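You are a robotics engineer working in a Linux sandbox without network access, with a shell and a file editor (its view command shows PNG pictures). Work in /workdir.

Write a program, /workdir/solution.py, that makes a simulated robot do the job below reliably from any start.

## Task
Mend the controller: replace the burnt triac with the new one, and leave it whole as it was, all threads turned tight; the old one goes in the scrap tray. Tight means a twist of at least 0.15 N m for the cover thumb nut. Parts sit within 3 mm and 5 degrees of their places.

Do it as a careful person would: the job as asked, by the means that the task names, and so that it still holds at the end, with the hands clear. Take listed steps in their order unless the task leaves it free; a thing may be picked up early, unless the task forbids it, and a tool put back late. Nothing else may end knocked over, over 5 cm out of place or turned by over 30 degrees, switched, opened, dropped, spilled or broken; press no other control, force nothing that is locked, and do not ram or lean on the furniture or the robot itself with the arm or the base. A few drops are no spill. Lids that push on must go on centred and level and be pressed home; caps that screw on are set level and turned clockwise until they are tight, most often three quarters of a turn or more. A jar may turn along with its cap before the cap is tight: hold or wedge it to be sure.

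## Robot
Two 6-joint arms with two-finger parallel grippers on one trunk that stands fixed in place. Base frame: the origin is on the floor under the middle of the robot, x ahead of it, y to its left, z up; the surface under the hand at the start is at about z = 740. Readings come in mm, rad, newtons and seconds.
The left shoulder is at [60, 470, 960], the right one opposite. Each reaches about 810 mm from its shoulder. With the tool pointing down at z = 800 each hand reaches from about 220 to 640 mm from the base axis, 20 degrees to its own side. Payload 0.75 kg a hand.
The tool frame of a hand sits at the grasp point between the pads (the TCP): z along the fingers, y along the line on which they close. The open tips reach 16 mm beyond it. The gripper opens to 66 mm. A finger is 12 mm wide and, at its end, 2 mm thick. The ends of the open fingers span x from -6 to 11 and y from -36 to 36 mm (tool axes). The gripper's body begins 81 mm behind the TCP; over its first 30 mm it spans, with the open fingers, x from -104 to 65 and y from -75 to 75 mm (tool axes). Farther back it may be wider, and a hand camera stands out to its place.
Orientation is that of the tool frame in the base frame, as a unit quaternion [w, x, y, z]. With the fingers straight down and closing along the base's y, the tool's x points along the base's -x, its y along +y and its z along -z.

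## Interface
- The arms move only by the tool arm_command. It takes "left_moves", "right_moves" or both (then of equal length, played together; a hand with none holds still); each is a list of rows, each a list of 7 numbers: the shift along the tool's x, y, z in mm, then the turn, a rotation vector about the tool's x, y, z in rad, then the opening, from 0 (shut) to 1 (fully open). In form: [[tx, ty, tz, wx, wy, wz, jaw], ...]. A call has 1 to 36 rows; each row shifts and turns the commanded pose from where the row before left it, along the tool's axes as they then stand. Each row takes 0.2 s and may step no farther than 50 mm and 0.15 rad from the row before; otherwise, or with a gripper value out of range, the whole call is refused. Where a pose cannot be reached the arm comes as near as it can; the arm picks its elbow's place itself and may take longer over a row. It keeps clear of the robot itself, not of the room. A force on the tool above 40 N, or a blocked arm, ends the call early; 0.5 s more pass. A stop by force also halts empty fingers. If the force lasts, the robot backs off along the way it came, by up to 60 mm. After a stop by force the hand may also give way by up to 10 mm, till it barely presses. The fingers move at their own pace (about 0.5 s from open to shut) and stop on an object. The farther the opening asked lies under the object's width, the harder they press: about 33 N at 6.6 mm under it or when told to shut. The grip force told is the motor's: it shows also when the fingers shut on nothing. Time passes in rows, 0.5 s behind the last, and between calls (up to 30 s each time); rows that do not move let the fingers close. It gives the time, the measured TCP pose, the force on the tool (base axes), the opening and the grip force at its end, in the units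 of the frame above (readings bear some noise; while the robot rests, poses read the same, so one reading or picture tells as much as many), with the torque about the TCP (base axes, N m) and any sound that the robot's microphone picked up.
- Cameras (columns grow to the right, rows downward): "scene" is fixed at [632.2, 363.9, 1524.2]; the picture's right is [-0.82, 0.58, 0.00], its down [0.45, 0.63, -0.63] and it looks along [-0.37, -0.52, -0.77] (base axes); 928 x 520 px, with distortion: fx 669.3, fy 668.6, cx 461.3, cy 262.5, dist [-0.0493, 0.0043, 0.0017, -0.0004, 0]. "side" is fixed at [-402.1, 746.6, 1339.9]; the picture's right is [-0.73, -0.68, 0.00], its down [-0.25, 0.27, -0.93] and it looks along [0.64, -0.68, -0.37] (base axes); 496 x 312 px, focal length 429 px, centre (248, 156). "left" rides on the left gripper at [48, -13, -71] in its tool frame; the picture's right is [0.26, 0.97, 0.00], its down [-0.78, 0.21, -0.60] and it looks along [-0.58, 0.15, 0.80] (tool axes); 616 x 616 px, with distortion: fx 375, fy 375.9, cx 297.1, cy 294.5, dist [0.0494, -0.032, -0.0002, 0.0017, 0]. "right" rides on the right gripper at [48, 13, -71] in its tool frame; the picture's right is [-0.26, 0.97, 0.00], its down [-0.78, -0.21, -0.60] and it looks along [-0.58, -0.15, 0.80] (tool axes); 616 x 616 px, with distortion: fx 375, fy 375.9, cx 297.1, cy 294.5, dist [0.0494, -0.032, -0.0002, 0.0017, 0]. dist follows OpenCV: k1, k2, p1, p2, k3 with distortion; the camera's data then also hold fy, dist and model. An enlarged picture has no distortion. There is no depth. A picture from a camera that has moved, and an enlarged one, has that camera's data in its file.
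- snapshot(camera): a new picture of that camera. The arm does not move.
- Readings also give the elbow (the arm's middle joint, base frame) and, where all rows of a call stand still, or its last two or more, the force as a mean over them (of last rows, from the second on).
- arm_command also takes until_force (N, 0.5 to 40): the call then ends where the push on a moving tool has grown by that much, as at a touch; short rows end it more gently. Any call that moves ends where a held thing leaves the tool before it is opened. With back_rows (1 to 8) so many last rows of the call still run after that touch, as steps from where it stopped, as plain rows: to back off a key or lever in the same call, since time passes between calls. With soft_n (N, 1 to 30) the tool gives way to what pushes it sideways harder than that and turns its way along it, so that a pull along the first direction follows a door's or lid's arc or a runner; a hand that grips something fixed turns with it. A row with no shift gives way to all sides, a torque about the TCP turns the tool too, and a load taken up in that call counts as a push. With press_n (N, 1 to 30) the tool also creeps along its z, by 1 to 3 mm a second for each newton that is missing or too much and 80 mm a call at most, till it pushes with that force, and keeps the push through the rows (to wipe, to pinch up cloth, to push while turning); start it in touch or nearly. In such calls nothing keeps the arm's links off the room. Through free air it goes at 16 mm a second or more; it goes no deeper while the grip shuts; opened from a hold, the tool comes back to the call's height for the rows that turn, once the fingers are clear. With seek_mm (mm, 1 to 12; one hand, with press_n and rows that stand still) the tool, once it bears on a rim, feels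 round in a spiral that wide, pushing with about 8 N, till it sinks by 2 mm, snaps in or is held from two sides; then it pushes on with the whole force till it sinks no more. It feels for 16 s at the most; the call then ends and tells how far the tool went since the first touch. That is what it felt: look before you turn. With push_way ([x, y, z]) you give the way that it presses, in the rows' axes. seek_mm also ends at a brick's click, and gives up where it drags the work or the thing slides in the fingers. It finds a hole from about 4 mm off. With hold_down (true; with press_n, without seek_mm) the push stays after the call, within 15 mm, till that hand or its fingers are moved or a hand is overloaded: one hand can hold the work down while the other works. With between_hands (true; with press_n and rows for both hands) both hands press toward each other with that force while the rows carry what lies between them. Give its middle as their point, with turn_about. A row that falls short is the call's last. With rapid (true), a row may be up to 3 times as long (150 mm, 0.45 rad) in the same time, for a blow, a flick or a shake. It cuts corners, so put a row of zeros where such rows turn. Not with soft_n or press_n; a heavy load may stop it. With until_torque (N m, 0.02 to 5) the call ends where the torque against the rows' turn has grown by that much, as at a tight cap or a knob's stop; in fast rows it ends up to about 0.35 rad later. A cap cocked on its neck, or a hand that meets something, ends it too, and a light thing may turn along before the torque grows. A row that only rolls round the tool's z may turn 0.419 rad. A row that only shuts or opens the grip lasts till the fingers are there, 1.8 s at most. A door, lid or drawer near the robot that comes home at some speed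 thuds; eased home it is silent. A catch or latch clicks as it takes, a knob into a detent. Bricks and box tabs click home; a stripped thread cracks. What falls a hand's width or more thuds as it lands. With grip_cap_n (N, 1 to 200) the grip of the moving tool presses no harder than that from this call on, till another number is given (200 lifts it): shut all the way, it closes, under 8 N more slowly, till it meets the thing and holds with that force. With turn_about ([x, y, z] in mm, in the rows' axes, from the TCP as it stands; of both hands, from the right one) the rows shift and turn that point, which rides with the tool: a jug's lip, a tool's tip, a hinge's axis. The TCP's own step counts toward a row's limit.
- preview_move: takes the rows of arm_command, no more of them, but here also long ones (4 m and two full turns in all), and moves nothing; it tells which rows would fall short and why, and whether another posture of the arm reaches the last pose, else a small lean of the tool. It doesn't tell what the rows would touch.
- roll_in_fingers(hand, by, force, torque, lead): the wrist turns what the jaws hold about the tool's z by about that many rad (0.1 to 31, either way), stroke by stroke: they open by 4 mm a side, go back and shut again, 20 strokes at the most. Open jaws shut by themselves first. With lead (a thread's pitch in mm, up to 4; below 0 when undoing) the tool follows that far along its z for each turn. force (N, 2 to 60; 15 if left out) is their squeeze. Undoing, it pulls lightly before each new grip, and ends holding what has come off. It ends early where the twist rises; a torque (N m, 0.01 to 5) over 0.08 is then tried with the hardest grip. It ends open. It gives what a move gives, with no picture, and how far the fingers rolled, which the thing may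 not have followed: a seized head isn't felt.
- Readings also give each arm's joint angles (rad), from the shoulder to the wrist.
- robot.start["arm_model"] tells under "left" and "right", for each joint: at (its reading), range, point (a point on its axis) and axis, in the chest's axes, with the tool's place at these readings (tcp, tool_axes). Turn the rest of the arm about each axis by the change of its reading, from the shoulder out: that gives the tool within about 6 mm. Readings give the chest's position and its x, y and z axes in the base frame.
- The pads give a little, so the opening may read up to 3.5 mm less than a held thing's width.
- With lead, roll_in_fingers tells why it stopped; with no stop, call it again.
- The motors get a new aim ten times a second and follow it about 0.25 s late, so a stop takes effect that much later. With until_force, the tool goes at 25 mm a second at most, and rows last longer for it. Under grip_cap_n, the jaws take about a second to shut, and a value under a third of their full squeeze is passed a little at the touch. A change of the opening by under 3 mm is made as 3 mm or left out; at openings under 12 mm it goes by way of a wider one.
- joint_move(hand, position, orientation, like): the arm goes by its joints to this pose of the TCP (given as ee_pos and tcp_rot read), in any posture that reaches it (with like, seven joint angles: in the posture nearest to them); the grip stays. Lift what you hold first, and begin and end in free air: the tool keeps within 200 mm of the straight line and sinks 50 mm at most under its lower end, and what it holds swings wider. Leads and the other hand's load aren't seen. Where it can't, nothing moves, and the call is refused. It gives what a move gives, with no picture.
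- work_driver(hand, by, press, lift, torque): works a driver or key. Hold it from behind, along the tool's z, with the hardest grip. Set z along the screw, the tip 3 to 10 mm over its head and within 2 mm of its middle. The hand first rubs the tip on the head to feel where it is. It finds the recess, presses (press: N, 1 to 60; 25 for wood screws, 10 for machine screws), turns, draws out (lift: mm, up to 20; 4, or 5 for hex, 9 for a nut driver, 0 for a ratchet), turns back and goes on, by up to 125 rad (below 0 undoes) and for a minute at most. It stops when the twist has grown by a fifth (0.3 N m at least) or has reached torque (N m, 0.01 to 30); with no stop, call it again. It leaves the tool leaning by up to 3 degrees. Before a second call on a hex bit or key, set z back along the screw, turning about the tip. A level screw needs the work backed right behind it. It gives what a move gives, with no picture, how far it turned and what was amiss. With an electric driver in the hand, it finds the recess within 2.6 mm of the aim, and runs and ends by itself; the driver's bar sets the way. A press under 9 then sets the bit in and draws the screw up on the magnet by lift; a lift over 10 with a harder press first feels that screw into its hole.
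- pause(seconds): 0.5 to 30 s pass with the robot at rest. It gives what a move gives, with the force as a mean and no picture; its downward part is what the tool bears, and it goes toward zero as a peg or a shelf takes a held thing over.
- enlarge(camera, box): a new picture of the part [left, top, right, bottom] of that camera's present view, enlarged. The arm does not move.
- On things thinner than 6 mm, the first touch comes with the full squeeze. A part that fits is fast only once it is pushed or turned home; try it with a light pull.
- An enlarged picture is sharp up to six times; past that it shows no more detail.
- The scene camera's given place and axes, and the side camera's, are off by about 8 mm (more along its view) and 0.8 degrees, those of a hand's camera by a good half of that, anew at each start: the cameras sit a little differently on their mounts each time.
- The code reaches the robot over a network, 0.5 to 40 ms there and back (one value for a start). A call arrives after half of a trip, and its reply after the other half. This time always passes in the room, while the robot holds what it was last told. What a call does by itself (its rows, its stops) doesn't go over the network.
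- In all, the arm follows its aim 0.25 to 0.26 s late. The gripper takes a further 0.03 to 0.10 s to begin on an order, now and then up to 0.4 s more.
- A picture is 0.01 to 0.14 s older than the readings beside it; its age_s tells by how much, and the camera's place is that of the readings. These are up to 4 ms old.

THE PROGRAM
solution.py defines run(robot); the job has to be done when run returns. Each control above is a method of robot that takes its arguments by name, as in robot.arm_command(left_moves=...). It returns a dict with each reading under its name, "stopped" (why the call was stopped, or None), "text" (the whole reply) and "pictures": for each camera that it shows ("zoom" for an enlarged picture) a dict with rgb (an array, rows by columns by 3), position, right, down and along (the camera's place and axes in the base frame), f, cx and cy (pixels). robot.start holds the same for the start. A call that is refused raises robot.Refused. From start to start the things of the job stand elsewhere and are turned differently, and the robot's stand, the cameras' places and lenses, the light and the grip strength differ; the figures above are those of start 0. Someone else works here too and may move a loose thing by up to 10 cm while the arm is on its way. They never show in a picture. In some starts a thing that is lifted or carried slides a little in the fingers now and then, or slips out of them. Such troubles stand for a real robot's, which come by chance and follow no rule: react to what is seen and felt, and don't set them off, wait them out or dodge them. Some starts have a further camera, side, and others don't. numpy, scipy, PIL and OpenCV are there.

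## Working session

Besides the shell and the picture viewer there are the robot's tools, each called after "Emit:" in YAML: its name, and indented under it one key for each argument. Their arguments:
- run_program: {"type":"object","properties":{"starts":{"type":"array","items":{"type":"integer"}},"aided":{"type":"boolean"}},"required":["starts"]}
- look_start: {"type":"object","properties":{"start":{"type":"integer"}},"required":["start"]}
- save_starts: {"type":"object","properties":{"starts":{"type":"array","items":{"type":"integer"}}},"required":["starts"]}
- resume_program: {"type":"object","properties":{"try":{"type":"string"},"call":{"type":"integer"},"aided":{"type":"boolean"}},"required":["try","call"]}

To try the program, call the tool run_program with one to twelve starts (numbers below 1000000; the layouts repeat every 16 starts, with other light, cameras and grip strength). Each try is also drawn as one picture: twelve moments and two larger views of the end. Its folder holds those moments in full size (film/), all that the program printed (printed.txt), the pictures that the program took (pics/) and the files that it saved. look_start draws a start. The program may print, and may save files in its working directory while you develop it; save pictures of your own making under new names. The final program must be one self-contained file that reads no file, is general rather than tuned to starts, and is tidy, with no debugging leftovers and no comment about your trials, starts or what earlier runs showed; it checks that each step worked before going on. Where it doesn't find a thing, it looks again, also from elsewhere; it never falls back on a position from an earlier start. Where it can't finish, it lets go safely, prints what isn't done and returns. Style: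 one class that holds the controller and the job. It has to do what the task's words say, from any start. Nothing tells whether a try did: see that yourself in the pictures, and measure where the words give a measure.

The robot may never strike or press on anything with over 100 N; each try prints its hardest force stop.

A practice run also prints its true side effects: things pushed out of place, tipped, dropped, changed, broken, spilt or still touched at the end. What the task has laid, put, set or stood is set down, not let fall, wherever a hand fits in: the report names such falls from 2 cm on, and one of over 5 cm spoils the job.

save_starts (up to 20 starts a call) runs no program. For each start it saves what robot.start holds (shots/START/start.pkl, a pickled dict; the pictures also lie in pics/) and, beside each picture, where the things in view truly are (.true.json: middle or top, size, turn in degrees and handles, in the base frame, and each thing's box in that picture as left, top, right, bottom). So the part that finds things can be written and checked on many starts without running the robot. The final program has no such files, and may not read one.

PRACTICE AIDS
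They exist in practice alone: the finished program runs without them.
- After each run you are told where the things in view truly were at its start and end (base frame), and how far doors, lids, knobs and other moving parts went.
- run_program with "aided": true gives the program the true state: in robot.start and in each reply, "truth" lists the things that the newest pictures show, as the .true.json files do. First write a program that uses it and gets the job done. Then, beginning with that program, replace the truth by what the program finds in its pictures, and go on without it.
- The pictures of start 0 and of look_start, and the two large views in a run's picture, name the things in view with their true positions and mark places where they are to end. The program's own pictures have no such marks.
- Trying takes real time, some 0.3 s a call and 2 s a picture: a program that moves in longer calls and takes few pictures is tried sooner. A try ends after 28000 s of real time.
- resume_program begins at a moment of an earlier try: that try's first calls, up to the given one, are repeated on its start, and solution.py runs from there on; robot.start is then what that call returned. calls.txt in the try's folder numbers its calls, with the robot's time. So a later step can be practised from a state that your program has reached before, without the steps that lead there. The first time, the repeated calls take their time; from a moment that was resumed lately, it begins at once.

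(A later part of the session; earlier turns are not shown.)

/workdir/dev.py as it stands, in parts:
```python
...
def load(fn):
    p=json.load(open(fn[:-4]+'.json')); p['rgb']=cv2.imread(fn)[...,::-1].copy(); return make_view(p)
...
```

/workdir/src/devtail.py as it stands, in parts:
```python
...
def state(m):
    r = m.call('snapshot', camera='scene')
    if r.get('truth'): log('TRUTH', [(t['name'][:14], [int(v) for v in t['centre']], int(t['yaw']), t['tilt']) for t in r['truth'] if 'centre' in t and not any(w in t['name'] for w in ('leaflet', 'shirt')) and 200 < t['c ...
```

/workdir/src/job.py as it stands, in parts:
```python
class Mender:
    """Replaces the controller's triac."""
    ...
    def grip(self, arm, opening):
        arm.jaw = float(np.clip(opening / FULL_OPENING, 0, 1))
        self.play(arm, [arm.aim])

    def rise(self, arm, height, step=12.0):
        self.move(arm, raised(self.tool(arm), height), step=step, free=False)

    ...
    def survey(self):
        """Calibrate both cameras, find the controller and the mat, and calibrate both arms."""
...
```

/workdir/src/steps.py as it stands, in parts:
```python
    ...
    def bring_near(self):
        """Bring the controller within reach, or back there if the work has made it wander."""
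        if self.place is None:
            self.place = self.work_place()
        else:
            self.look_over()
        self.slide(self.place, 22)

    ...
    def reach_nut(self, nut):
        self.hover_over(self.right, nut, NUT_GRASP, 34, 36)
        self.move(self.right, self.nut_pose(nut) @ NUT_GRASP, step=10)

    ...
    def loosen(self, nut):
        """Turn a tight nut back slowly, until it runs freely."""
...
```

```bash
cd /workdir && cat final.py && python3 final.py && wc solution.py && grep -n "log\|LOG\|traceback\|TRUTH\|truth\|pickle\|open(" solution.py; awk 'length > 120' solution.py; sed -n 1,310p solution.py
```

```text
# final.py: build the tidy program
import ast,re,sys
s=''.join(open(f'src/{f}.py').read() for f in('head','geo','view','shapes','arm','job','work','steps'))
def islog(n): return isinstance(n,ast.Expr) and isinstance(n.value,ast.Call) and getattr(n.value.func,'id','')=='log'
drop=set()
for n in ast.walk(ast.parse(s)):
    if islog(n) or (isinstance(n,(ast.If,ast.For)) and not n.orelse and all(islog(b) for b in n.body)):
        drop|=set(range(n.lineno-1,n.end_lineno))
s='\n'.join(l for k,l in enumerate(s.split('\n')) if k not in drop and not l.endswith('# LOG'))
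tree=ast.parse(s)
words=re.findall(r'\w+',s)
from collections import Counter
C=Counter(words)
for n in ast.walk(tree):
    if isinstance(n,ast.FunctionDef):
        if C[n.name]<2 and n.name not in('run','__init__'): print('unused def',n.name)
        stores={x.id for x in ast.walk(n) if isinstance(x,ast.Name) and isinstance(x.ctx,ast.Store)}|{a.arg for a in n.args.args}
        loads={x.id for x in ast.walk(n) if isinstance(x,ast.Name) and isinstance(x.ctx,ast.Load)}
        u=stores-loads-{'_','self','eye'}
        if u: print('unused in',n.name,u)
for n in tree.body:
    if isinstance(n,ast.Assign):
        for x in ast.walk(n):
            if isinstance(x,ast.Name) and isinstance(x.ctx,ast.Store) and C[x.id]<2: print('unused const',x.id)
import builtins
defined={x.id for x in ast.walk(tree) if isinstance(x,ast.Name) and isinstance(x.ctx,ast.Store)}|{n.name for n in ast.walk(tree) if isinstance(n,(ast.FunctionDef,ast.ClassDef,ast.ExceptHandler))}|{a.arg for a in ast.walk(tree) if isinstance(a,ast.arg)}|{a.asname or a.name for a in ast.walk(tree) if isinstance(a,ast.alias)}|set(dir(builtins))
print('undefined',{x.id for x in ast.walk(tree) if isinstance(x,ast.Name)}-defined)
attrs={x.attr for x in ast.walk(tree) if isinstance(x,ast.Attribute) and getattr(x.value,'id','')=='self' and isinstance(x.ctx,ast.Load)}
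print('no attr',attrs-defined-{x.attr for x in ast.walk(tree) if isinstance(x,ast.Attribute) and isinstance(x.ctx,ast.Store)})
print('long',[k+1 for k,l in enumerate(s.split('\n')) if len(l)>120])
open(sys.argv[1] if len(sys.argv)>1 else 'solution.py','w').write(s); print(len(s.split('\n')),'lines')
unused in is_brass {'light'}
unused in is_blue {'light'}
unused in is_orange {'light'}
undefined set()
no attr set()
long []
2004 lines
 2003 11987 96460 solution.py
84:        rgb=rgb, image=image, log=np.log(image + 10), size=np.array(rgb.shape[1::-1]),
136:    """Smoothed gradient of a mix of the logarithmic colour channels."""
139:        mix = cv2.GaussianBlur(view.log @ np.array(tone, np.float32), (0, 0), 1.6)
151:               for grey in (first.log.mean(2), second.log.mean(2))]
582:    """Green-over-red, green-over-blue and brightness (all logarithmic), balanced on the mat; and the mat."""
583:    a, b = view.log[..., 1] - view.log[..., 0], view.log[..., 1] - view.log[..., 2]
584:    light = view.log[..., 1]
621:    mask = cv2.morphologyEx(mask.astype(np.uint8), cv2.MORPH_OPEN, np.ones((clean, clean)))
1264:        mask = cv2.morphologyEx(mask.astype(np.uint8), cv2.MORPH_CLOSE, np.ones((7, 7)))
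"""Replace the burnt triac of the controller and put the controller together again."""
from contextlib import suppress
from types import SimpleNamespace

import cv2
import numpy as np
from scipy.optimize import least_squares
from scipy.spatial.transform import Rotation


# ---------------------------------------------------------------- geometry

UP = np.array([0.0, 0.0, 1.0])


def rot(vec):
    """Rotation matrix of a rotation vector."""
    return cv2.Rodrigues(np.asarray(vec, float))[0]


def rotvec(R):
    return Rotation.from_matrix(R).as_rotvec()


def pose(p=(0, 0, 0), R=np.eye(3)):
    T = np.eye(4)
    T[:3, :3], T[:3, 3] = R, p
    return T


def twist(x):
    """Pose from a shift and a rotation vector."""
    return pose(x[:3], rot(x[3:6]))


def inverse(T):
    return pose(-T[:3, :3].T @ T[:3, 3], T[:3, :3].T)


def apply(T, points):
    return np.asarray(points, float) @ T[:3, :3].T + T[:3, 3]


def unit(v):
    v = np.asarray(v, float)
    return v / (np.linalg.norm(v, axis=-1, keepdims=True) + 1e-12)


def flat(p, yaw=0.0):
    """Upright pose at p."""
    return pose(p, rot(UP * yaw))


def raised(T, height):
    return pose(UP * height) @ T


def yaw_of(T):
    return np.arctan2(T[1, 0] - T[0, 1], T[0, 0] + T[1, 1])


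def minimise(residuals, x, rounds=6):
    """Least squares by Gauss-Newton steps."""
    x = np.array(x, float)
    for _ in range(rounds):
        r = residuals(x)
        J = np.array([(residuals(x + step) - r) / 1e-5 for step in np.eye(len(x)) * 1e-5]).T
        x = x - np.linalg.lstsq(J, r, rcond=None)[0]
    return x


def square_up(T):
    return pose(T[:3, 3], Rotation.from_matrix(T[:3, :3]).as_matrix())


# ---------------------------------------------------------------- pictures

def make_view(picture):
    """One picture with its lens. Pixel centres lie on whole numbers."""
    rgb = np.ascontiguousarray(picture['rgb'])
    image = cv2.GaussianBlur(rgb.astype(np.float32), (0, 0), 0.8)
    told = square_up(pose(picture['position'], np.c_[picture['right'], picture['down'], picture['along']]))
    return SimpleNamespace(
        rgb=rgb, image=image, log=np.log(image + 10), size=np.array(rgb.shape[1::-1]),
        f=np.array([picture['f'], picture.get('fy', picture['f'])], float),
        c=np.array([picture['cx'], picture['cy']], float) - 0.5,
        dist=np.array(picture.get('dist', np.zeros(5)), float),
        told=told, pose=told, hidden=np.zeros(rgb.shape[:2], np.uint8), slopes={})


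def project(view, points):
    """Pixels of points given in the camera's frame."""
    z = np.maximum(points[..., 2], 1.0)
    x, y = points[..., 0] / z, points[..., 1] / z
    r = np.minimum(x * x + y * y, 2.0)
    k1, k2, p1, p2, k3 = view.dist
    g = 1 + r * (k1 + r * (k2 + r * k3))
    return np.stack([x * g + 2 * p1 * x * y + p2 * (r + 2 * x * x),
                     y * g + p1 * (r + 2 * y * y) + 2 * p2 * x * y], -1) * view.f + view.c


def pixels(view, points):
    """Pixels of points given in the base frame."""
    return project(view, apply(inverse(view.pose), points))


def rays(view, uv):
    K = np.array([[view.f[0], 0, view.c[0]], [0, view.f[1], view.c[1]], [0, 0, 1]])
    xy = cv2.undistortPoints(np.array(uv, float).reshape(-1, 1, 2), K, view.dist).reshape(-1, 2)
    return np.c_[xy, np.ones(len(xy))]


def on_level(view, uv, z):
    """Where the rays of these pixels meet the height z."""
    d, o = rays(view, uv) @ view.pose[:3, :3].T, view.pose[:3, 3]
    return o + d * ((z - o[2]) / np.minimum(d[:, 2], -1e-3))[:, None]


def in_sight(view, uv, margin=3):
    inside = ((uv >= margin) & (uv < view.size - margin)).all(-1)
    q = np.clip(np.round(uv), 0, view.size - 1).astype(int)
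    return inside & (view.hidden[q[..., 1], q[..., 0]] == 0)


def hull_mask(view, points, grow=0):
    """Mask of the convex hull of points given in the camera's frame."""
    mask = np.zeros_like(view.hidden)
    hull = cv2.convexHull(np.clip(np.round(project(view, points)), -20000, 20000).astype(np.int32))
    cv2.fillConvexPoly(mask, hull, 1)
    if grow:
        cv2.polylines(mask, [hull], True, 1, 2 * grow)
    return mask


def slope(view, tone):
    """Smoothed gradient of a mix of the logarithmic colour channels."""
    key = tuple(tone)
    if key not in view.slopes:
        mix = cv2.GaussianBlur(view.log @ np.array(tone, np.float32), (0, 0), 1.6)
        view.slopes[key] = np.stack([cv2.Sobel(mix, -1, 1, 0), cv2.Sobel(mix, -1, 0, 1)], -1) / 8
    return view.slopes[key]


def likeness(first, second, points, candidates):
    """How well the detail of one picture at some points (base frame) agrees, from -1 to 1, with that of a
    second picture at the best of some other places for these points, give or take a millimetre."""
    def sample(detail, uv):
        return unit(detail[tuple(np.round(uv).astype(int).T[::-1])])

    details = [cv2.GaussianBlur(grey, (0, 0), 2) - cv2.GaussianBlur(grey, (0, 0), 6)
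               for grey in (first.log.mean(2), second.log.mean(2))]
    before, best = pixels(first, points), -1.0
    for places in candidates:
        for shift in 0.8 * np.mgrid[-1:2, -1:2, -1:2].reshape(3, -1).T:
            after = pixels(second, places + shift)
            seen = in_sight(first, before) & in_sight(second, after)
            best = max(best, sample(details[0], before[seen]) @ sample(details[1], after[seen]))
    return best


# An outline is an array with a row for each edge point: its place, the edge's
# direction, a direction into the surface that the edge bounds, and the tone:
# the mix of colour channels that is higher on that surface than beside it.
BRIGHT = (0.33, 0.34, 0.33)
DARK = (-0.33, -0.34, -0.33)
BLACK = (0.67, -1.34, -0.33)
YELLOW = (0.7, 0.3, -1.0)
BLUE = (-0.5, -0.5, 1.0)
GREEN = (-1.0, 1.0, 0.0)
RED = (1.0, -1.0, 0.0)
ANY = (0.0, 0.0, 0.0)


def edge_rows(places, along, inward, tone):
    places = np.asarray(places, float)
    return np.hstack([places] + [np.broadcast_to(v, places.shape) for v in (unit(along), unit(inward), tone)])


def line(a, b, inner, tone, step=2.0, trim=1.0):
    """Straight edge from a to b; inner is any point of the surface that it bounds."""
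    a, b = np.array(a, float), np.array(b, float)
    length = np.linalg.norm(b - a)
    along = (b - a) / length
    inward = np.array(inner, float) - a
    steps = np.linspace(trim, length - trim, max(2, int(length / step)))
    return edge_rows(a + steps[:, None] * along, along, inward - along * (inward @ along), tone)


def polygon(corners, tone, step=2.0, trim=1.0):
    middle = np.mean(corners, axis=0)
    return np.vstack([line(a, b, middle, tone, step, trim) for a, b in zip(corners, np.roll(corners, -1, 0))])


def circle(centre, radius, tone, count=32):
    a = np.arange(count) * 2 * np.pi / count
    out = np.c_[np.cos(a), np.sin(a), 0 * a]
    return edge_rows(centre + radius * out, np.cross(UP, out), -out, tone)


def rectangle(x, y, z):
    return np.array([[-x, -y, z], [x, -y, z], [x, y, z], [-x, y, z]], float)


def image_edges(view, rows, T):
    """Pixels and inward normals of an outline whose pose in the camera is T."""
    uv = project(view, apply(T, rows[:, :3]))
    along = unit(project(view, apply(T, rows[:, :3] + 0.1 * rows[:, 3:6])) - uv)
    inward = project(view, apply(T, rows[:, :3] + 0.1 * rows[:, 6:9])) - uv
    normal = along[:, ::-1] * [1, -1]
    return uv, normal * np.where((normal * inward).sum(1) < 0, -1, 1)[:, None]


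def nearest_edges(view, uv, normal, tones, reach):
    """Search along each normal for an edge of the expected tone: offsets, and which were found."""
    s = np.arange(-reach - 1.5, reach + 1.6, 0.5)
    line_points = uv[:, None] + s[None, :, None] * normal[:, None]
    profile = 0
    for side in (-1, 0, 1):
        grid = (line_points + side * (normal[:, ::-1] * [1, -1])[:, None]).astype(np.float32)
        profile = profile + cv2.remap(view.image, grid[..., 0], grid[..., 1], cv2.INTER_LINEAR,
                                      borderMode=cv2.BORDER_REPLICATE) / 3
    change = profile[:, 2:] - profile[:, :-2]
    strength = np.linalg.norm(change, axis=2)
    relative = change / (profile[:, 1:-1] + 10)
    toned = np.where(np.abs(tones).sum(1)[:, None] > 0, (relative * tones[:, None]).sum(2),
                     np.abs(relative).max(2))
    peak = (strength[:, 1:-1] >= strength[:, 2:]) & (strength[:, 1:-1] > strength[:, :-2])
    peak &= (toned[:, 1:-1] > 0.018) & (strength[:, 1:-1] > 1.8)
    score = peak * np.minimum(toned[:, 1:-1], 0.12) * np.exp(-(s[2:-2] / reach) ** 2)
    best, rows = score.argmax(1) + 1, np.arange(len(uv))
    a, b, c = strength[rows, best - 1], strength[rows, best], strength[rows, best + 1]
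    offset = s[best + 1] + 0.25 * (a - c) / np.minimum(a - 2 * b + c, -1e-6)
    found = score.max(1) > 0
    return np.where(found, offset, 0), found


def best_shifts(view, rows, T, reach, count=2):
    """Image shifts, with scores, at which the outline best meets edges of its tones."""
    toned = np.abs(rows[:, 9:]).sum(1) > 0
    rows = rows[toned] if toned.any() else rows
    rows = rows[::max(1, len(rows) // 110)]
    uv, normal = image_edges(view, rows, T)
    steps = np.arange(-(reach // 2), reach // 2 + 1) * 2
    u = np.round(uv[:, 0]).astype(int)[:, None, None] + steps[None, None, :]
    v = np.round(uv[:, 1]).astype(int)[:, None, None] + steps[None, :, None]
    inside = (u > 0) & (u < view.size[0]) & (v > 0) & (v < view.size[1])
    index = np.clip(v, 0, view.size[1] - 1) * view.size[0] + np.clip(u, 0, view.size[0] - 1)
    inside &= view.hidden.ravel()[index] == 0
    total = np.zeros(index.shape[1:], np.float32)
    for tone in np.unique(rows[:, 9:], axis=0):
        k = (rows[:, 9:] == tone).all(1)
        g = slope(view, tone if tone.any() else DARK).reshape(-1, 2).take(index[k], axis=0)
        nx, ny = normal[k].astype(np.float32).T[:, :, None, None]
        across, along = g[..., 0] * nx + g[..., 1] * ny, g[..., 0] * ny - g[..., 1] * nx
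        across = across if tone.any() else np.abs(across)
        total += (np.clip(across - 1.5 * np.abs(along), 0, 0.05) * inside[k]).sum(0)
    peaks = np.where(total == cv2.dilate(total, np.ones((5, 5))), total, 0).ravel()
    return [(peaks[k] / (0.05 * len(rows)), np.array([steps[k % len(steps)], steps[k // len(steps)]]))
            for k in np.argsort(-peaks)[:count]]


def fit_outlines(parts, x, prior, reaches=(6, 4, 3, 2, 2)):
    """Fit the parameters x so that outlines lie on the pictures' edges.

    parts: (view, shape, place) with shape(eye) the outline as seen from the eye, in the
    thing's own frame, and place(x) the thing's pose in that camera. prior(x): further
    residuals, in units of their spread. Gives x, and for each part the share of its
    points in sight that lie on an edge and the share of its points that are in sight.
    """
    x = np.array(x, float)
    for reach in reaches:
        matches = []
        for view, shape, place in parts:
            T = place(x)
            rows = shape(inverse(T)[:3, 3])
            uv, normal = image_edges(view, rows, T)
            offset, found = nearest_edges(view, uv, normal, rows[:, 9:], reach)
            seen = in_sight(view, uv)
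            matches.append((rows[:, :3], uv + offset[:, None] * normal, normal, found & seen, seen))

        def residuals(x):
            return np.concatenate([((project(view, apply(place(x), m[0])) - m[1]) * m[2]).sum(1)
                                   for (view, _, place), m in zip(parts, matches)] + [prior(x)])

        found = np.concatenate([m[3] for m in matches])
        r = residuals(x)
        J = np.array([(residuals(x + step) - r) / 1e-4 for step in np.eye(len(x)) * 1e-4]).T
        dx = np.zeros(len(x))
        for spread in (0.6, 0.4, 0.3, 0.25):
            left = (r + J @ dx)[:len(found)]
            w = np.r_[found / (1 + (left / (spread * reach)) ** 2) ** 2 / (0.5 * reach) ** 2,
                      np.ones(len(r) - len(found))]
            dx = -np.linalg.solve(J.T @ (J * w[:, None]) + 1e-9 * np.eye(len(x)), J.T @ (w * r))
        x = x + dx
    good = np.split(found & (np.abs(r + J @ dx)[:len(found)] < 0.45 * reaches[-1]),
                    np.cumsum([len(m[3]) for m in matches])[:-1])
    return x, [(g.sum() / max(m[4].sum(), 1), m[4].mean()) for g, m in zip(good, matches)]


# ---------------------------------------------------------------- the things, in mm
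# Frames are upright. The controller's: origin on the mat under its middle, x from its
# labelled front to its back, y along it and away from the knob's end.

COVER_TOP = 44.2
COVER_HALF = (29.0, 78.0)
COVER_THICK = 9.5
COVER_MIDDLE = COVER_TOP - COVER_THICK / 2
SIGN, SIGN_HALF = np.array([4.0, 21.95, COVER_TOP]), np.array([8.8, 13.5])     # the yellow triangle on the cover
STUDS = (-66.0, 66.0)
STUD_TOP = 51.8
```

Emit:
run_program:
  starts: [200,201,202,203,204,205,206,207,208,209,210,211]
  aided: false

```text
start 200: the program ran to its end; ended at 970 s after 764 calls; force stops 0; side effects: none; picture: runs/051_start200/film.png
truly, at the start (base frame, mm): cream cover middle [444.0, -97.0, 790.0], turned -90.0 degrees; triac middle [301.0, 94.0, 759.0], turned -178.0 degrees; cover thumb nut middle [444.0, -31.0, 801.0], turned -90.0 degrees; cover thumb nut middle [444.0, -163.0, 801.0], turned -90.0 degrees; black controller knob middle [444.0, -123.0, 807.0], turned -90.0 degrees; scrap tray top [407.0, 101.0, 755.0], turned 23.0 degrees; scrap tray middle [407.0, 101.0, 760.0], turned 23.0 degrees; controller housing middle [444.0, -97.0, 781.0], turned -90.0 degrees; green project board middle [399.0, -97.0, 751.0], turned -90.0 degrees
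truly, at the end (base frame, mm): cream cover middle [440.0, -102.0, 790.0], turned -90.0 degrees; triac middle [440.0, -72.0, 772.0], turned -90.0 degrees; cover thumb nut middle [440.0, -36.0, 801.0], turned -39.0 degrees; cover thumb nut middle [440.0, -168.0, 801.0], turned -37.0 degrees; black controller knob middle [440.0, -128.0, 807.0], turned -90.0 degrees; burnt triac middle [408.0, 100.0, 766.0], turned -89.0 degrees; scrap tray top [407.0, 101.0, 755.0], turned 23.0 degrees; scrap tray middle [407.0, 101.0, 760.0], turned 23.0 degrees; controller housing middle [440.0, -102.0, 781.0], turned -90.0 degrees; green project board middle [400.0, -97.0, 751.0], turned -90.0 degrees; blue t-shirt middle [603.0, 434.0, 786.0], its own corners (two of the hem, then the upper outer ends) [[561.0, 336.0, 742.0], [579.0, 368.0, 741.0], [642.0, 337.0, 770.0], [629.0, 338.0, 744.0]], the middle of its top edge [624.0, 493.0, 819.0], 12% lying open; controller leaflet middle [722.0, -104.0, 873.0], turned -91.0 degrees
Trouble: the right nut is not where it was.
The triac is replaced, and the controller is whole again.

start 201: the program ran to its end; ended at 940 s after 725 calls; force stops 0; side effects: none; picture: runs/051_start201/film.png
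truly, at the start (base frame, mm): cream cover middle [444.0, -97.0, 790.0], turned -90.0 degrees; triac middle [309.0, 38.0, 759.0], turned -66.0 degrees; cover thumb nut middle [444.0, -31.0, 801.0], turned -90.0 degrees; cover thumb nut middle [444.0, -163.0, 801.0], turned -90.0 degrees; black controller knob middle [444.0, -123.0, 807.0], turned -90.0 degrees; scrap tray top [394.0, 75.0, 755.0], turned -13.0 degrees; controller housing middle [444.0, -97.0, 781.0], turned -90.0 degrees; green project board middle [399.0, -97.0, 751.0], turned -90.0 degrees; scrap tray middle [394.0, 75.0, 760.0], turned -13.0 degrees
truly, at the end (base frame, mm): cream cover middle [439.0, -100.0, 790.0], turned -89.0 degrees; triac middle [438.0, -71.0, 772.0], turned -89.0 degrees; cover thumb nut middle [438.0, -35.0, 801.0], turned -66.0 degrees; cover thumb nut middle [440.0, -167.0, 801.0], turned -31.0 degrees; black controller knob middle [439.0, -127.0, 807.0], turned -90.0 degrees; burnt triac middle [393.0, 77.0, 766.0], turned -92.0 degrees; scrap tray top [394.0, 75.0, 755.0], turned -13.0 degrees; scrap tray middle [394.0, 75.0, 760.0], turned -13.0 degrees; controller housing middle [439.0, -101.0, 781.0], turned -89.0 degrees; green project board middle [400.0, -97.0, 751.0], turned -90.0 degrees; blue t-shirt middle [603.0, 434.0, 786.0], its own corners (two of the hem, then the upper outer ends) [[561.0, 336.0, 742.0], [579.0, 368.0, 741.0], [642.0, 337.0, 770.0], [629.0, 338.0, 744.0]], the middle of its top edge [624.0, 493.0, 819.0], 12% lying open
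The triac is replaced, and the controller is whole again.

start 202: the program ran to its end; ended at 915 s after 710 calls; force stops 0; side effects: none; picture: runs/051_start202/film.png
truly, at the start (base frame, mm): cream cover middle [444.0, -97.0, 790.0], turned -90.0 degrees; triac middle [354.0, 81.0, 759.0], turned 124.0 degrees; cover thumb nut middle [444.0, -31.0, 801.0], turned -90.0 degrees; cover thumb nut middle [444.0, -163.0, 801.0], turned -90.0 degrees; black controller knob middle [444.0, -123.0, 807.0], turned -90.0 degrees; scrap tray top [449.0, 108.0, 755.0], turned -90.0 degrees; scrap tray middle [449.0, 108.0, 760.0], turned -90.0 degrees; controller housing middle [444.0, -97.0, 781.0], turned -90.0 degrees; green project board middle [399.0, -97.0, 751.0], turned -90.0 degrees; controller leaflet middle [711.0, -108.0, 873.0], turned -84.0 degrees
truly, at the end (base frame, mm): cream cover middle [439.0, -102.0, 790.0], turned -90.0 degrees; triac middle [440.0, -72.0, 772.0], turned -89.0 degrees; cover thumb nut middle [440.0, -36.0, 801.0], turned -41.0 degrees; cover thumb nut middle [441.0, -168.0, 801.0], turned -36.0 degrees; black controller knob middle [440.0, -128.0, 807.0], turned -90.0 degrees; burnt triac middle [449.0, 107.0, 766.0], turned -90.0 degrees; scrap tray top [449.0, 108.0, 755.0], turned -90.0 degrees; scrap tray middle [449.0, 108.0, 760.0], turned -90.0 degrees; controller housing middle [440.0, -102.0, 781.0], turned -90.0 degrees; green project board middle [400.0, -96.0, 751.0], turned -90.0 degrees; blue t-shirt middle [603.0, 434.0, 786.0], its own corners (two of the hem, then the upper outer ends) [[561.0, 336.0, 742.0], [579.0, 368.0, 741.0], [642.0, 337.0, 770.0], [629.0, 338.0, 744.0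]], the middle of its top edge [624.0, 493.0, 819.0], 12% lying open; controller leaflet middle [711.0, -108.0, 873.0], turned -84.0 degrees
The triac is replaced, and the controller is whole again.

start 203: the program ran to its end; ended at 921 s after 728 calls; force stops 0; side effects: none; picture: runs/051_start203/film.png
truly, at the start (base frame, mm): cream cover middle [444.0, -47.0, 790.0], turned -90.0 degrees; triac middle [307.0, 110.0, 759.0], turned -100.0 degrees; cover thumb nut middle [444.0, 19.0, 801.0], turned -90.0 degrees; cover thumb nut middle [444.0, -113.0, 801.0], turned -90.0 degrees; black controller knob middle [444.0, -73.0, 807.0], turned -90.0 degrees; scrap tray top [449.0, 158.0, 755.0], turned -90.0 degrees; scrap tray middle [449.0, 158.0, 760.0], turned -90.0 degrees; controller housing middle [444.0, -47.0, 781.0], turned -90.0 degrees; green project board middle [399.0, -47.0, 751.0], turned -90.0 degrees; controller leaflet middle [691.0, -39.0, 873.0], turned -80.0 degrees; blue t-shirt middle [603.0, 484.0, 786.0], its own corners (two of the hem, then the upper outer ends) [[561.0, 386.0, 742.0], [579.0, 418.0, 741.0], [642.0, 387.0, 770.0], [629.0, 388.0, 744.0]], the middle of its top edge [624.0, 543.0, 819.0], 12% lying open
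truly, at the end (base frame, mm): cream cover middle [440.0, -52.0, 790.0], turned -90.0 degrees; triac middle [440.0, -23.0, 772.0], turned -89.0 degrees; cover thumb nut middle [440.0, 13.0, 801.0], turned -73.0 degrees; cover thumb nut middle [441.0, -119.0, 801.0], turned -41.0 degrees; black controller knob middle [441.0, -79.0, 807.0], turned -88.0 degrees; burnt triac middle [450.0, 156.0, 766.0], turned -90.0 degrees; scrap tray top [449.0, 158.0, 755.0], turned -90.0 degrees; scrap tray middle [449.0, 158.0, 760.0], turned -90.0 degrees; controller housing middle [440.0, -53.0, 781.0], turned -89.0 degrees; green project board middle [400.0, -46.0, 751.0], turned -90.0 degrees; blue t-shirt middle [603.0, 484.0, 786.0], its own corners (two of the hem, then the upper outer ends) [[561.0, 386.0, 742.0], [579.0, 418.0, 741.0], [642.0, 387.0, 770.0], [629.0, 388.0, 744.0]], the middle of its top edge [624.0, 543.0, 819.0], 12% lying open; controller leaflet middle [691.0, -39.0, 873.0], turned -80.0 degrees
The triac is replaced, and the controller is whole again.

start 204: the program ran to its end; ended at 879 s after 699 calls; force stops 0; side effects: none; picture: runs/051_start204/film.png
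truly, at the start (base frame, mm): cream cover middle [444.0, -47.0, 790.0], turned -90.0 degrees; triac middle [304.0, 71.0, 759.0], turned -17.0 degrees; cover thumb nut middle [444.0, 19.0, 801.0], turned -90.0 degrees; cover thumb nut middle [444.0, -113.0, 801.0], turned -90.0 degrees; black controller knob middle [444.0, -73.0, 807.0], turned -90.0 degrees; scrap tray top [429.0, 139.0, 755.0], turned -85.0 degrees; scrap tray middle [429.0, 139.0, 760.0], turned -85.0 degrees; controller housing middle [444.0, -47.0, 781.0], turned -90.0 degrees; green project board middle [399.0, -47.0, 751.0], turned -90.0 degrees
truly, at the end (base frame, mm): cream cover middle [440.0, -49.0, 790.0], turned -89.0 degrees; triac middle [439.0, -19.0, 772.0], turned -89.0 degrees; cover thumb nut middle [438.0, 17.0, 801.0], turned -71.0 degrees; cover thumb nut middle [440.0, -115.0, 802.0], turned 3.0 degrees; black controller knob middle [439.0, -75.0, 807.0], turned -90.0 degrees; burnt triac middle [431.0, 137.0, 766.0], turned -91.0 degrees; scrap tray top [429.0, 139.0, 755.0], turned -86.0 degrees; scrap tray middle [429.0, 139.0, 760.0], turned -86.0 degrees; controller housing middle [439.0, -49.0, 781.0], turned -89.0 degrees; green project board middle [400.0, -46.0, 751.0], turned -90.0 degrees; blue t-shirt middle [603.0, 484.0, 786.0], its own corners (two of the hem, then the upper outer ends) [[561.0, 386.0, 742.0], [579.0, 418.0, 741.0], [642.0, 387.0, 770.0], [629.0, 388.0, 744.0]], the middle of its top edge [624.0, 543.0, 819.0], 12% lying open
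The triac is replaced, and the controller is whole again.

start 205: the program ran to its end; ended at 943 s after 755 calls; force stops 0; side effects: none; picture: runs/051_start205/film.png
truly, at the start (base frame, mm): cream cover middle [444.0, -97.0, 790.0], turned -90.0 degrees; triac middle [299.0, 47.0, 759.0], turned 54.0 degrees; cover thumb nut middle [444.0, -31.0, 801.0], turned -90.0 degrees; cover thumb nut middle [444.0, -163.0, 801.0], turned -90.0 degrees; black controller knob middle [444.0, -123.0, 807.0], turned -90.0 degrees; scrap tray top [435.0, 87.0, 755.0], turned -4.0 degrees; scrap tray middle [435.0, 87.0, 760.0], turned -4.0 degrees; controller housing middle [444.0, -97.0, 781.0], turned -90.0 degrees; green project board middle [399.0, -97.0, 751.0], turned -90.0 degrees; controller leaflet middle [693.0, -85.0, 873.0], turned -91.0 degrees
truly, at the end (base frame, mm): cream cover middle [440.0, -102.0, 790.0], turned -90.0 degrees; triac middle [440.0, -73.0, 772.0], turned -90.0 degrees; cover thumb nut middle [440.0, -37.0, 801.0], turned -71.0 degrees; cover thumb nut middle [440.0, -169.0, 801.0], turned -39.0 degrees; black controller knob middle [440.0, -129.0, 807.0], turned -92.0 degrees; burnt triac middle [435.0, 86.0, 766.0], turned -89.0 degrees; scrap tray top [435.0, 87.0, 755.0], turned -4.0 degrees; scrap tray middle [435.0, 87.0, 760.0], turned -4.0 degrees; controller housing middle [440.0, -103.0, 781.0], turned -90.0 degrees; green project board middle [400.0, -96.0, 751.0], turned -90.0 degrees; blue t-shirt middle [603.0, 434.0, 786.0], its own corners (two of the hem, then the upper outer ends) [[561.0, 336.0, 742.0], [579.0, 368.0, 741.0], [642.0, 337.0, 770.0], [629.0, 338.0, 744.0]], the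 middle of its top edge [624.0, 493.0, 819.0], 12% lying open; controller leaflet middle [693.0, -85.0, 873.0], turned -91.0 degrees
The triac is replaced, and the controller is whole again.

start 206: the program ran to its end; ended at 980 s after 786 calls; force stops 0; side effects: none; picture: runs/051_start206/film.png
truly, at the start (base frame, mm): cream cover middle [444.0, -97.0, 790.0], turned -90.0 degrees; triac middle [301.0, 50.0, 759.0], turned 62.0 degrees; cover thumb nut middle [444.0, -31.0, 801.0], turned -90.0 degrees; cover thumb nut middle [444.0, -163.0, 801.0], turned -90.0 degrees; black controller knob middle [444.0, -123.0, 807.0], turned -90.0 degrees; scrap tray top [404.0, 120.0, 755.0], turned -109.0 degrees; scrap tray middle [404.0, 120.0, 760.0], turned -109.0 degrees; controller housing middle [444.0, -97.0, 781.0], turned -90.0 degrees; green project board middle [399.0, -97.0, 751.0], turned -90.0 degrees; controller leaflet middle [642.0, -105.0, 873.0], turned -92.0 degrees; blue t-shirt middle [603.0, 434.0, 786.0], its own corners (two of the hem, then the upper outer ends) [[561.0, 336.0, 742.0], [579.0, 368.0, 741.0], [642.0, 337.0, 770.0], [629.0, 338.0, 744.0]], the middle of its top edge [624.0, 493.0, 819.0], 12% lying open
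truly, at the end (base frame, mm): cream cover middle [440.0, -99.0, 790.0], turned -89.0 degrees; triac middle [439.0, -70.0, 772.0], turned -89.0 degrees; cover thumb nut middle [439.0, -34.0, 801.0], turned -37.0 degrees; cover thumb nut middle [440.0, -166.0, 801.0], turned -38.0 degrees; black controller knob middle [440.0, -126.0, 807.0], turned -90.0 degrees; burnt triac middle [404.0, 119.0, 766.0], turned -98.0 degrees; scrap tray top [404.0, 120.0, 755.0], turned -109.0 degrees; scrap tray middle [404.0, 120.0, 760.0], turned -109.0 degrees; controller housing middle [440.0, -100.0, 781.0], turned -89.0 degrees; green project board middle [400.0, -96.0, 751.0], turned -90.0 degrees; controller leaflet middle [642.0, -105.0, 873.0], turned -92.0 degrees; blue t-shirt middle [603.0, 434.0, 786.0], its own corners (two of the hem, then the upper outer ends) [[561.0, 336.0, 742.0], [579.0, 368.0, 741.0], [642.0, 337.0, 770.0], [629.0, 338.0, 744.0]], the middle of its top edge [624.0, 493.0, 819.0], 12% lying open
Trouble: the cover has slipped out of the fingers.
Trouble: the right hand closed to 0 mm on a thing of 24 mm.
Trouble: the left nut is not where it was.
The triac is replaced, and the controller is whole again.

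start 207: the program ran to its end; ended at 857 s after 675 calls; force stops 0; side effects: none; picture: runs/051_start207/film.png
truly, at the start (base frame, mm): cream cover middle [444.0, -97.0, 790.0], turned -90.0 degrees; triac middle [368.0, 115.0, 759.0], turned -41.0 degrees; cover thumb nut middle [444.0, -31.0, 801.0], turned -90.0 degrees; cover thumb nut middle [444.0, -163.0, 801.0], turned -90.0 degrees; black controller knob middle [444.0, -123.0, 807.0], turned -90.0 degrees; scrap tray top [449.0, 108.0, 755.0], turned -90.0 degrees; controller housing middle [444.0, -97.0, 781.0], turned -90.0 degrees; green project board middle [399.0, -97.0, 751.0], turned -90.0 degrees; scrap tray middle [449.0, 108.0, 760.0], turned -90.0 degrees; controller leaflet middle [685.0, -108.0, 873.0], turned -88.0 degrees
truly, at the end (base frame, mm): cream cover middle [440.0, -102.0, 790.0], turned -89.0 degrees; triac middle [439.0, -72.0, 772.0], turned -90.0 degrees; cover thumb nut middle [439.0, -36.0, 801.0], turned -41.0 degrees; cover thumb nut middle [440.0, -168.0, 801.0], turned -35.0 degrees; black controller knob middle [440.0, -128.0, 807.0], turned -90.0 degrees; burnt triac middle [451.0, 107.0, 766.0], turned -90.0 degrees; scrap tray top [449.0, 108.0, 755.0], turned -90.0 degrees; scrap tray middle [449.0, 108.0, 760.0], turned -90.0 degrees; controller housing middle [439.0, -102.0, 781.0], turned -89.0 degrees; green project board middle [400.0, -97.0, 751.0], turned -90.0 degrees; blue t-shirt middle [603.0, 434.0, 786.0], its own corners (two of the hem, then the upper outer ends) [[561.0, 336.0, 742.0], [579.0, 368.0, 741.0], [642.0, 337.0, 770.0], [629.0, 338.0, 744.0]], the middle of its top edge [624.0, 493.0, 819.0], 12%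 lying open; controller leaflet middle [685.0, -108.0, 873.0], turned -88.0 degrees
The triac is replaced, and the controller is whole again.

start 208: the program ran to its end; ended at 969 s after 766 calls; force stops 0; side effects: none; picture: runs/051_start208/film.png
truly, at the start (base frame, mm): cream cover middle [444.0, -97.0, 790.0], turned -90.0 degrees; triac middle [312.0, 59.0, 759.0], turned 140.0 degrees; cover thumb nut middle [444.0, -31.0, 801.0], turned -90.0 degrees; cover thumb nut middle [444.0, -163.0, 801.0], turned -90.0 degrees; black controller knob middle [444.0, -123.0, 807.0], turned -90.0 degrees; scrap tray top [412.0, 108.0, 755.0], turned -8.0 degrees; scrap tray middle [412.0, 108.0, 760.0], turned -8.0 degrees; controller housing middle [444.0, -97.0, 781.0], turned -90.0 degrees; green project board middle [399.0, -97.0, 751.0], turned -90.0 degrees; controller leaflet middle [648.0, -118.0, 873.0], turned -90.0 degrees
truly, at the end (base frame, mm): cream cover middle [439.0, -101.0, 790.0], turned -90.0 degrees; triac middle [438.0, -71.0, 772.0], turned -90.0 degrees; cover thumb nut middle [438.0, -35.0, 801.0], turned -35.0 degrees; cover thumb nut middle [439.0, -167.0, 801.0], turned -12.0 degrees; black controller knob middle [439.0, -127.0, 807.0], turned -93.0 degrees; burnt triac middle [413.0, 108.0, 766.0], turned -86.0 degrees; scrap tray top [412.0, 108.0, 755.0], turned -8.0 degrees; scrap tray middle [412.0, 108.0, 760.0], turned -8.0 degrees; controller housing middle [439.0, -101.0, 781.0], turned -90.0 degrees; green project board middle [400.0, -97.0, 751.0], turned -90.0 degrees; controller leaflet middle [648.0, -118.0, 873.0], turned -90.0 degrees; blue t-shirt middle [603.0, 434.0, 786.0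], its own corners (two of the hem, then the upper outer ends) [[561.0, 336.0, 742.0], [579.0, 368.0, 741.0], [642.0, 337.0, 770.0], [629.0, 338.0, 744.0]], the middle of its top edge [624.0, 493.0, 819.0], 12% lying open
Trouble: the knob does not come off.
The triac is replaced, and the controller is whole again.

start 209: the program ran to its end; ended at 1030 s after 817 calls; force stops 0; side effects: none; picture: runs/051_start209/film.png
truly, at the start (base frame, mm): cream cover middle [494.0, -97.0, 790.0], turned -90.0 degrees; triac middle [372.0, 55.0, 759.0], turned 120.0 degrees; cover thumb nut middle [494.0, -31.0, 801.0], turned -90.0 degrees; cover thumb nut middle [494.0, -163.0, 801.0], turned -90.0 degrees; black controller knob middle [494.0, -123.0, 807.0], turned -90.0 degrees; scrap tray top [454.0, 115.0, 755.0], turned 86.0 degrees; scrap tray middle [454.0, 115.0, 760.0], turned 86.0 degrees; controller housing middle [494.0, -97.0, 781.0], turned -90.0 degrees; green project board middle [449.0, -97.0, 751.0], turned -90.0 degrees; controller leaflet middle [734.0, -91.0, 873.0], turned -99.0 degrees
truly, at the end (base frame, mm): cream cover middle [492.0, -102.0, 790.0], turned -90.0 degrees; triac middle [491.0, -72.0, 772.0], turned -90.0 degrees; cover thumb nut middle [491.0, -36.0, 801.0], turned -35.0 degrees; cover thumb nut middle [492.0, -168.0, 801.0], turned -37.0 degrees; black controller knob middle [491.0, -128.0, 807.0], turned -91.0 degrees; burnt triac middle [454.0, 116.0, 766.0], turned -92.0 degrees; scrap tray top [455.0, 116.0, 755.0], turned 86.0 degrees; scrap tray middle [455.0, 116.0, 760.0], turned 86.0 degrees; green project board middle [450.0, -96.0, 751.0], turned -90.0 degrees; controller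 housing middle [491.0, -102.0, 781.0], turned -90.0 degrees; blue t-shirt middle [653.0, 434.0, 786.0], its own corners (two of the hem, then the upper outer ends) [[611.0, 336.0, 742.0], [629.0, 368.0, 741.0], [692.0, 337.0, 770.0], [679.0, 338.0, 744.0]], the middle of its top edge [674.0, 493.0, 819.0], 12% lying open
Trouble: the left nut sits askew in the fingers.
The triac is replaced, and the controller is whole again.

start 210: the program ran to its end; ended at 954 s after 756 calls; force stops 0; side effects: none; picture: runs/051_start210/film.png
truly, at the start (base frame, mm): cream cover middle [444.0, -47.0, 790.0], turned -90.0 degrees; triac middle [292.0, 87.0, 759.0], turned -49.0 degrees; cover thumb nut middle [444.0, 19.0, 801.0], turned -90.0 degrees; cover thumb nut middle [444.0, -113.0, 801.0], turned -90.0 degrees; black controller knob middle [444.0, -73.0, 807.0], turned -90.0 degrees; scrap tray top [449.0, 158.0, 755.0], turned -90.0 degrees; scrap tray middle [449.0, 158.0, 760.0], turned -90.0 degrees; controller housing middle [444.0, -47.0, 781.0], turned -90.0 degrees; green project board middle [399.0, -47.0, 751.0], turned -90.0 degrees; controller leaflet middle [705.0, -39.0, 873.0], turned -81.0 degrees
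truly, at the end (base frame, mm): cream cover middle [441.0, -51.0, 790.0], turned -90.0 degrees; triac middle [441.0, -21.0, 772.0], turned -90.0 degrees; cover thumb nut middle [441.0, 15.0, 801.0], turned -45.0 degrees; cover thumb nut middle [441.0, -117.0, 801.0], turned -34.0 degrees; black controller knob middle [441.0, -77.0, 807.0], turned -108.0 degrees; burnt triac middle [449.0, 157.0, 766.0], turned -87.0 degrees; scrap tray top [449.0, 158.0, 755.0], turned -90.0 degrees; scrap tray middle [449.0, 158.0, 760.0], turned -90.0 degrees; controller housing middle [441.0, -51.0, 781.0], turned -90.0 degrees; green project board middle [400.0, -46.0, 751.0], turned -90.0 degrees; blue t-shirt middle [603.0, 484.0, 786.0], its own corners (two of the hem, then the upper outer ends) [[561.0, 386.0, 742.0], [579.0, 418.0, 741.0], [642.0, 387.0, 770.0], [629.0, 388.0, 744.0]], the middle of its top edge [624.0, 543.0, 819.0], 12% lying open
Trouble: the knob is not where it was.
The triac is replaced, and the controller is whole again.

start 211: the program ran to its end; ended at 898 s after 718 calls; force stops 0; side effects: none; picture: runs/051_start211/film.png
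truly, at the start (base frame, mm): cream cover middle [444.0, -97.0, 790.0], turned -90.0 degrees; triac middle [303.0, 65.0, 759.0], turned 28.0 degrees; cover thumb nut middle [444.0, -31.0, 801.0], turned -90.0 degrees; cover thumb nut middle [444.0, -163.0, 801.0], turned -90.0 degrees; black controller knob middle [444.0, -123.0, 807.0], turned -90.0 degrees; scrap tray top [449.0, 108.0, 755.0], turned -90.0 degrees; scrap tray middle [449.0, 108.0, 760.0], turned -90.0 degrees; controller housing middle [444.0, -97.0, 781.0], turned -90.0 degrees; green project board middle [399.0, -97.0, 751.0], turned -90.0 degrees
truly, at the end (base frame, mm): cream cover middle [438.0, -99.0, 790.0], turned -89.0 degrees; triac middle [438.0, -70.0, 772.0], turned -89.0 degrees; cover thumb nut middle [437.0, -34.0, 801.0], turned -33.0 degrees; cover thumb nut middle [440.0, -166.0, 801.0], turned -32.0 degrees; black controller knob middle [439.0, -126.0, 807.0], turned -90.0 degrees; burnt triac middle [449.0, 108.0, 766.0], turned -90.0 degrees; scrap tray top [449.0, 108.0, 755.0], turned -90.0 degrees; scrap tray middle [449.0, 108.0, 760.0], turned -90.0 degrees; controller housing middle [439.0, -100.0, 781.0], turned -89.0 degrees; green project board middle [399.0, -96.0, 751.0], turned -90.0 degrees; blue t-shirt middle [603.0, 435.0, 786.0], its own corners (two of the hem, then the upper outer ends) [[560.0, 337.0, 742.0], [578.0, 368.0, 741.0], [642.0, 338.0, 770.0], [628.0, 339.0, 744.0]], the middle of its top edge [624.0, 493.0, 819.0], 12% lying open; controller leaflet middle [697.0, -98.0, 873.0], turned -95.0 degrees
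The triac is replaced, and the controller is whole again.
```

```bash
cd /workdir && cp solution.py final_v051.py && ls shots | head -30 | tr '\n' ' '; tail -3 runs/051_start204/calls.txt; cat build.py
```

```text
0 1 10 11 12 13 14 15 2 3 4 5 6 7 8 9 697 875.1 s snapshot
698 878.4 s arm_command
699 879.1 s arm_command
import sys,base64,pickle
# build.py script.py [checkpoint.pkl]
s=''.join(open(f'src/{f}.py').read() for f in('head','geo','view','shapes','arm','job','work','steps','devtail'))
if len(sys.argv)>2:
    b=open(sys.argv[2],'rb').read();s+='BLOB = %r\n'%base64.b64encode(b);print('resume at call',pickle.loads(b)[0])
open('solution.py','w').write(s+open(sys.argv[1]).read())
```

View /workdir/runs/051_start204/film.png

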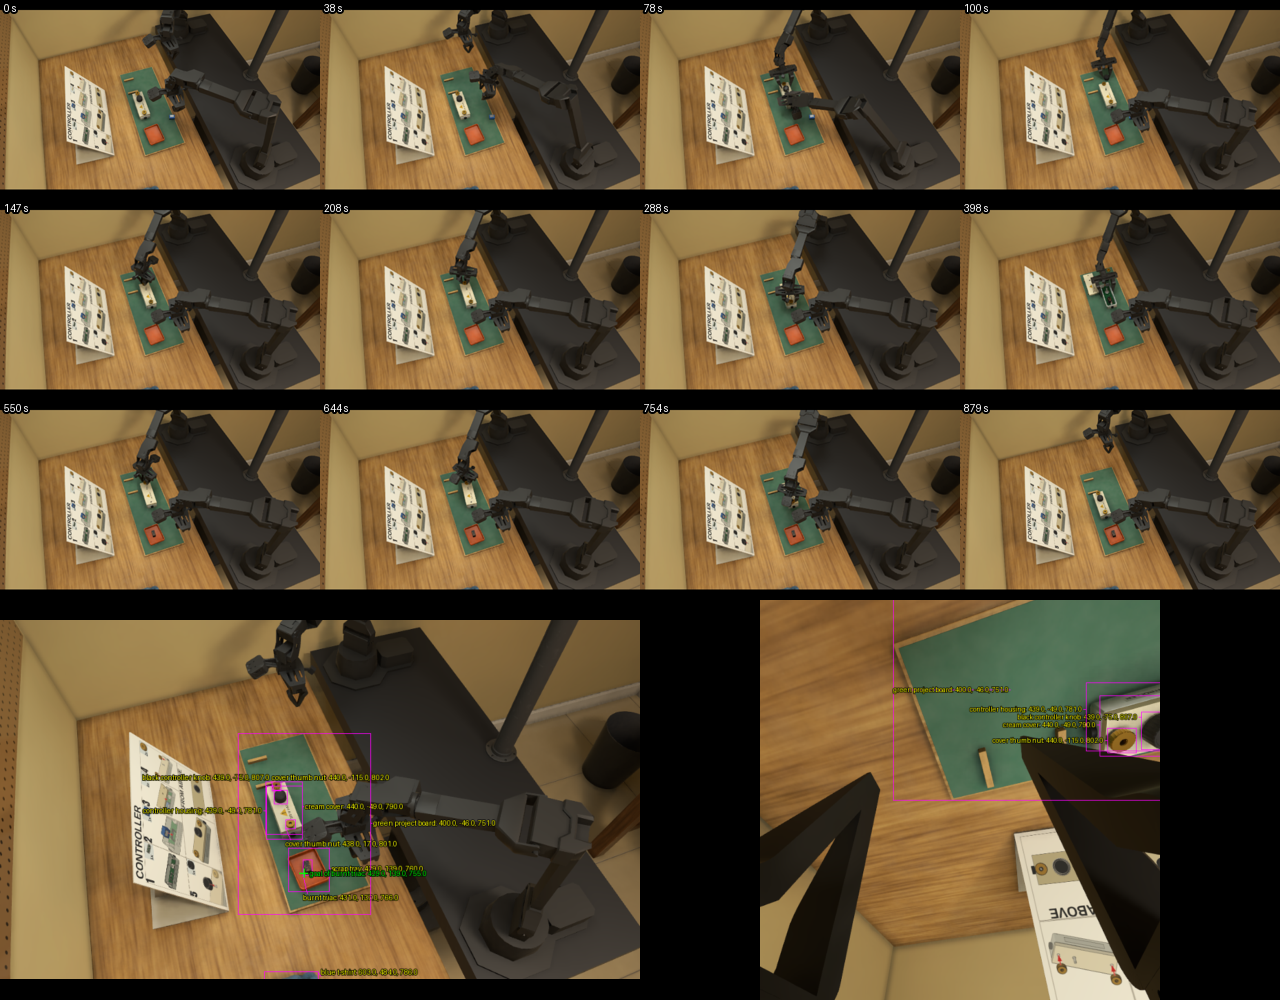

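Emit:
save_starts:
  starts: [204,208]

```text
shots/204: start.pkl, pics/000_scene.true.json, pics/000_right.true.json, pics/000_left.true.json, pics/000_side.true.json
shots/208: start.pkl, pics/000_scene.true.json, pics/000_right.true.json, pics/000_left.true.json, pics/000_side.true.json
```

```bash
cd /workdir && cat > mk_check.py <<'EOF'
import pickle,sys
s=pickle.load(open('shots/%s/start.pkl'%sys.argv[1],'rb'))
open('t9.py','w').write('MODEL = %r\n'%{k:s[k] for k in ('arm_model',)}+'''
def run(robot):
    start = dict(robot.pause(seconds=0.5)); start.update(MODEL)
    start['pictures'] = {s: robot.snapshot(camera=s)['pictures'][s] for s in ('left', 'right')}
    class R:
        def __getattr__(self, n): return start if n == 'start' else getattr(robot, n)
    m = Mender(R())
    m.survey(); m.bring_near()
    for nut in m.nuts:
        m.reach_nut(nut)
        state(m)
        m.loosen(nut)
        m.grip(m.right, 36); m.rise(m.right, 30)
    state(m)
''')
EOF
python3 mk_check.py 204 && python3 build.py t9.py
```

```text
(no output)
```

Emit:
resume_program:
  try: "051_start204"
  call: 699
  aided: true

```text
start 204: the program crashed; ended at 978 s after 99 calls; force stops 0; side effects: mend box was pushed out of place; picture: runs/053_start204/film.png
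truly, at the start (base frame, mm): cream cover middle [444.0, -47.0, 790.0], turned -90.0 degrees; triac middle [304.0, 71.0, 759.0], turned -17.0 degrees; cover thumb nut middle [444.0, 19.0, 801.0], turned -90.0 degrees; cover thumb nut middle [444.0, -113.0, 801.0], turned -90.0 degrees; black controller knob middle [444.0, -73.0, 807.0], turned -90.0 degrees; scrap tray top [429.0, 139.0, 755.0], turned -85.0 degrees; scrap tray middle [429.0, 139.0, 760.0], turned -85.0 degrees; controller housing middle [444.0, -47.0, 781.0], turned -90.0 degrees; green project board middle [399.0, -47.0, 751.0], turned -90.0 degrees
truly, at the end (base frame, mm): cream cover middle [388.0, -98.0, 790.0], turned -89.0 degrees; triac middle [387.0, -68.0, 772.0], turned -88.0 degrees; cover thumb nut middle [386.0, -32.0, 801.0], turned -70.0 degrees; cover thumb nut middle [389.0, -164.0, 802.0], turned 32.0 degrees; black controller knob middle [388.0, -124.0, 807.0], turned -89.0 degrees; burnt triac middle [431.0, 137.0, 766.0], turned -91.0 degrees; scrap tray top [429.0, 139.0, 755.0], turned -86.0 degrees; controller housing middle [387.0, -98.0, 781.0], turned -89.0 degrees; green project board middle [400.0, -46.0, 751.0], turned -90.0 degrees; scrap tray middle [429.0, 139.0, 760.0], turned -86.0 degrees; controller leaflet middle [731.0, -40.0, 873.0], turned -95.0 degrees
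Traceback (most recent call last):
  File "solution.py", line 2117, in run
    m.reach_nut(nut)
    ~~~~~~~~~~~^^^^^
  File "solution.py", line 1664, in reach_nut
    self.hover_over(self.right, nut, NUT_GRASP, 34, 36)
    ~~~~~~~~~~~~~~~^^^^^^^^^^^^^^^^^^^^^^^^^^^^^^^^^^^^
  File "solution.py", line 1532, in hover_over
    self.travel(arm, raised(self.box @ thing.seat @ grasp, height), opening)
    ~~~~~~~~~~~^^^^^^^^^^^^^^^^^^^^^^^^^^^^^^^^^^^^^^^^^^^^^^^^^^^^^^^^^^^^^
  File "solution.py", line 1050, in travel
    self.move(arm, *way, goal, opening=opening)
    ~~~~~~~~~^^^^^^^^^^^^^^^^^^^^^^^^^^^^^^^^^^
  File "solution.py", line 944, in move
    raise RuntimeError('the %s hand is held up' % arm.side)
RuntimeError: the right hand is held up
```

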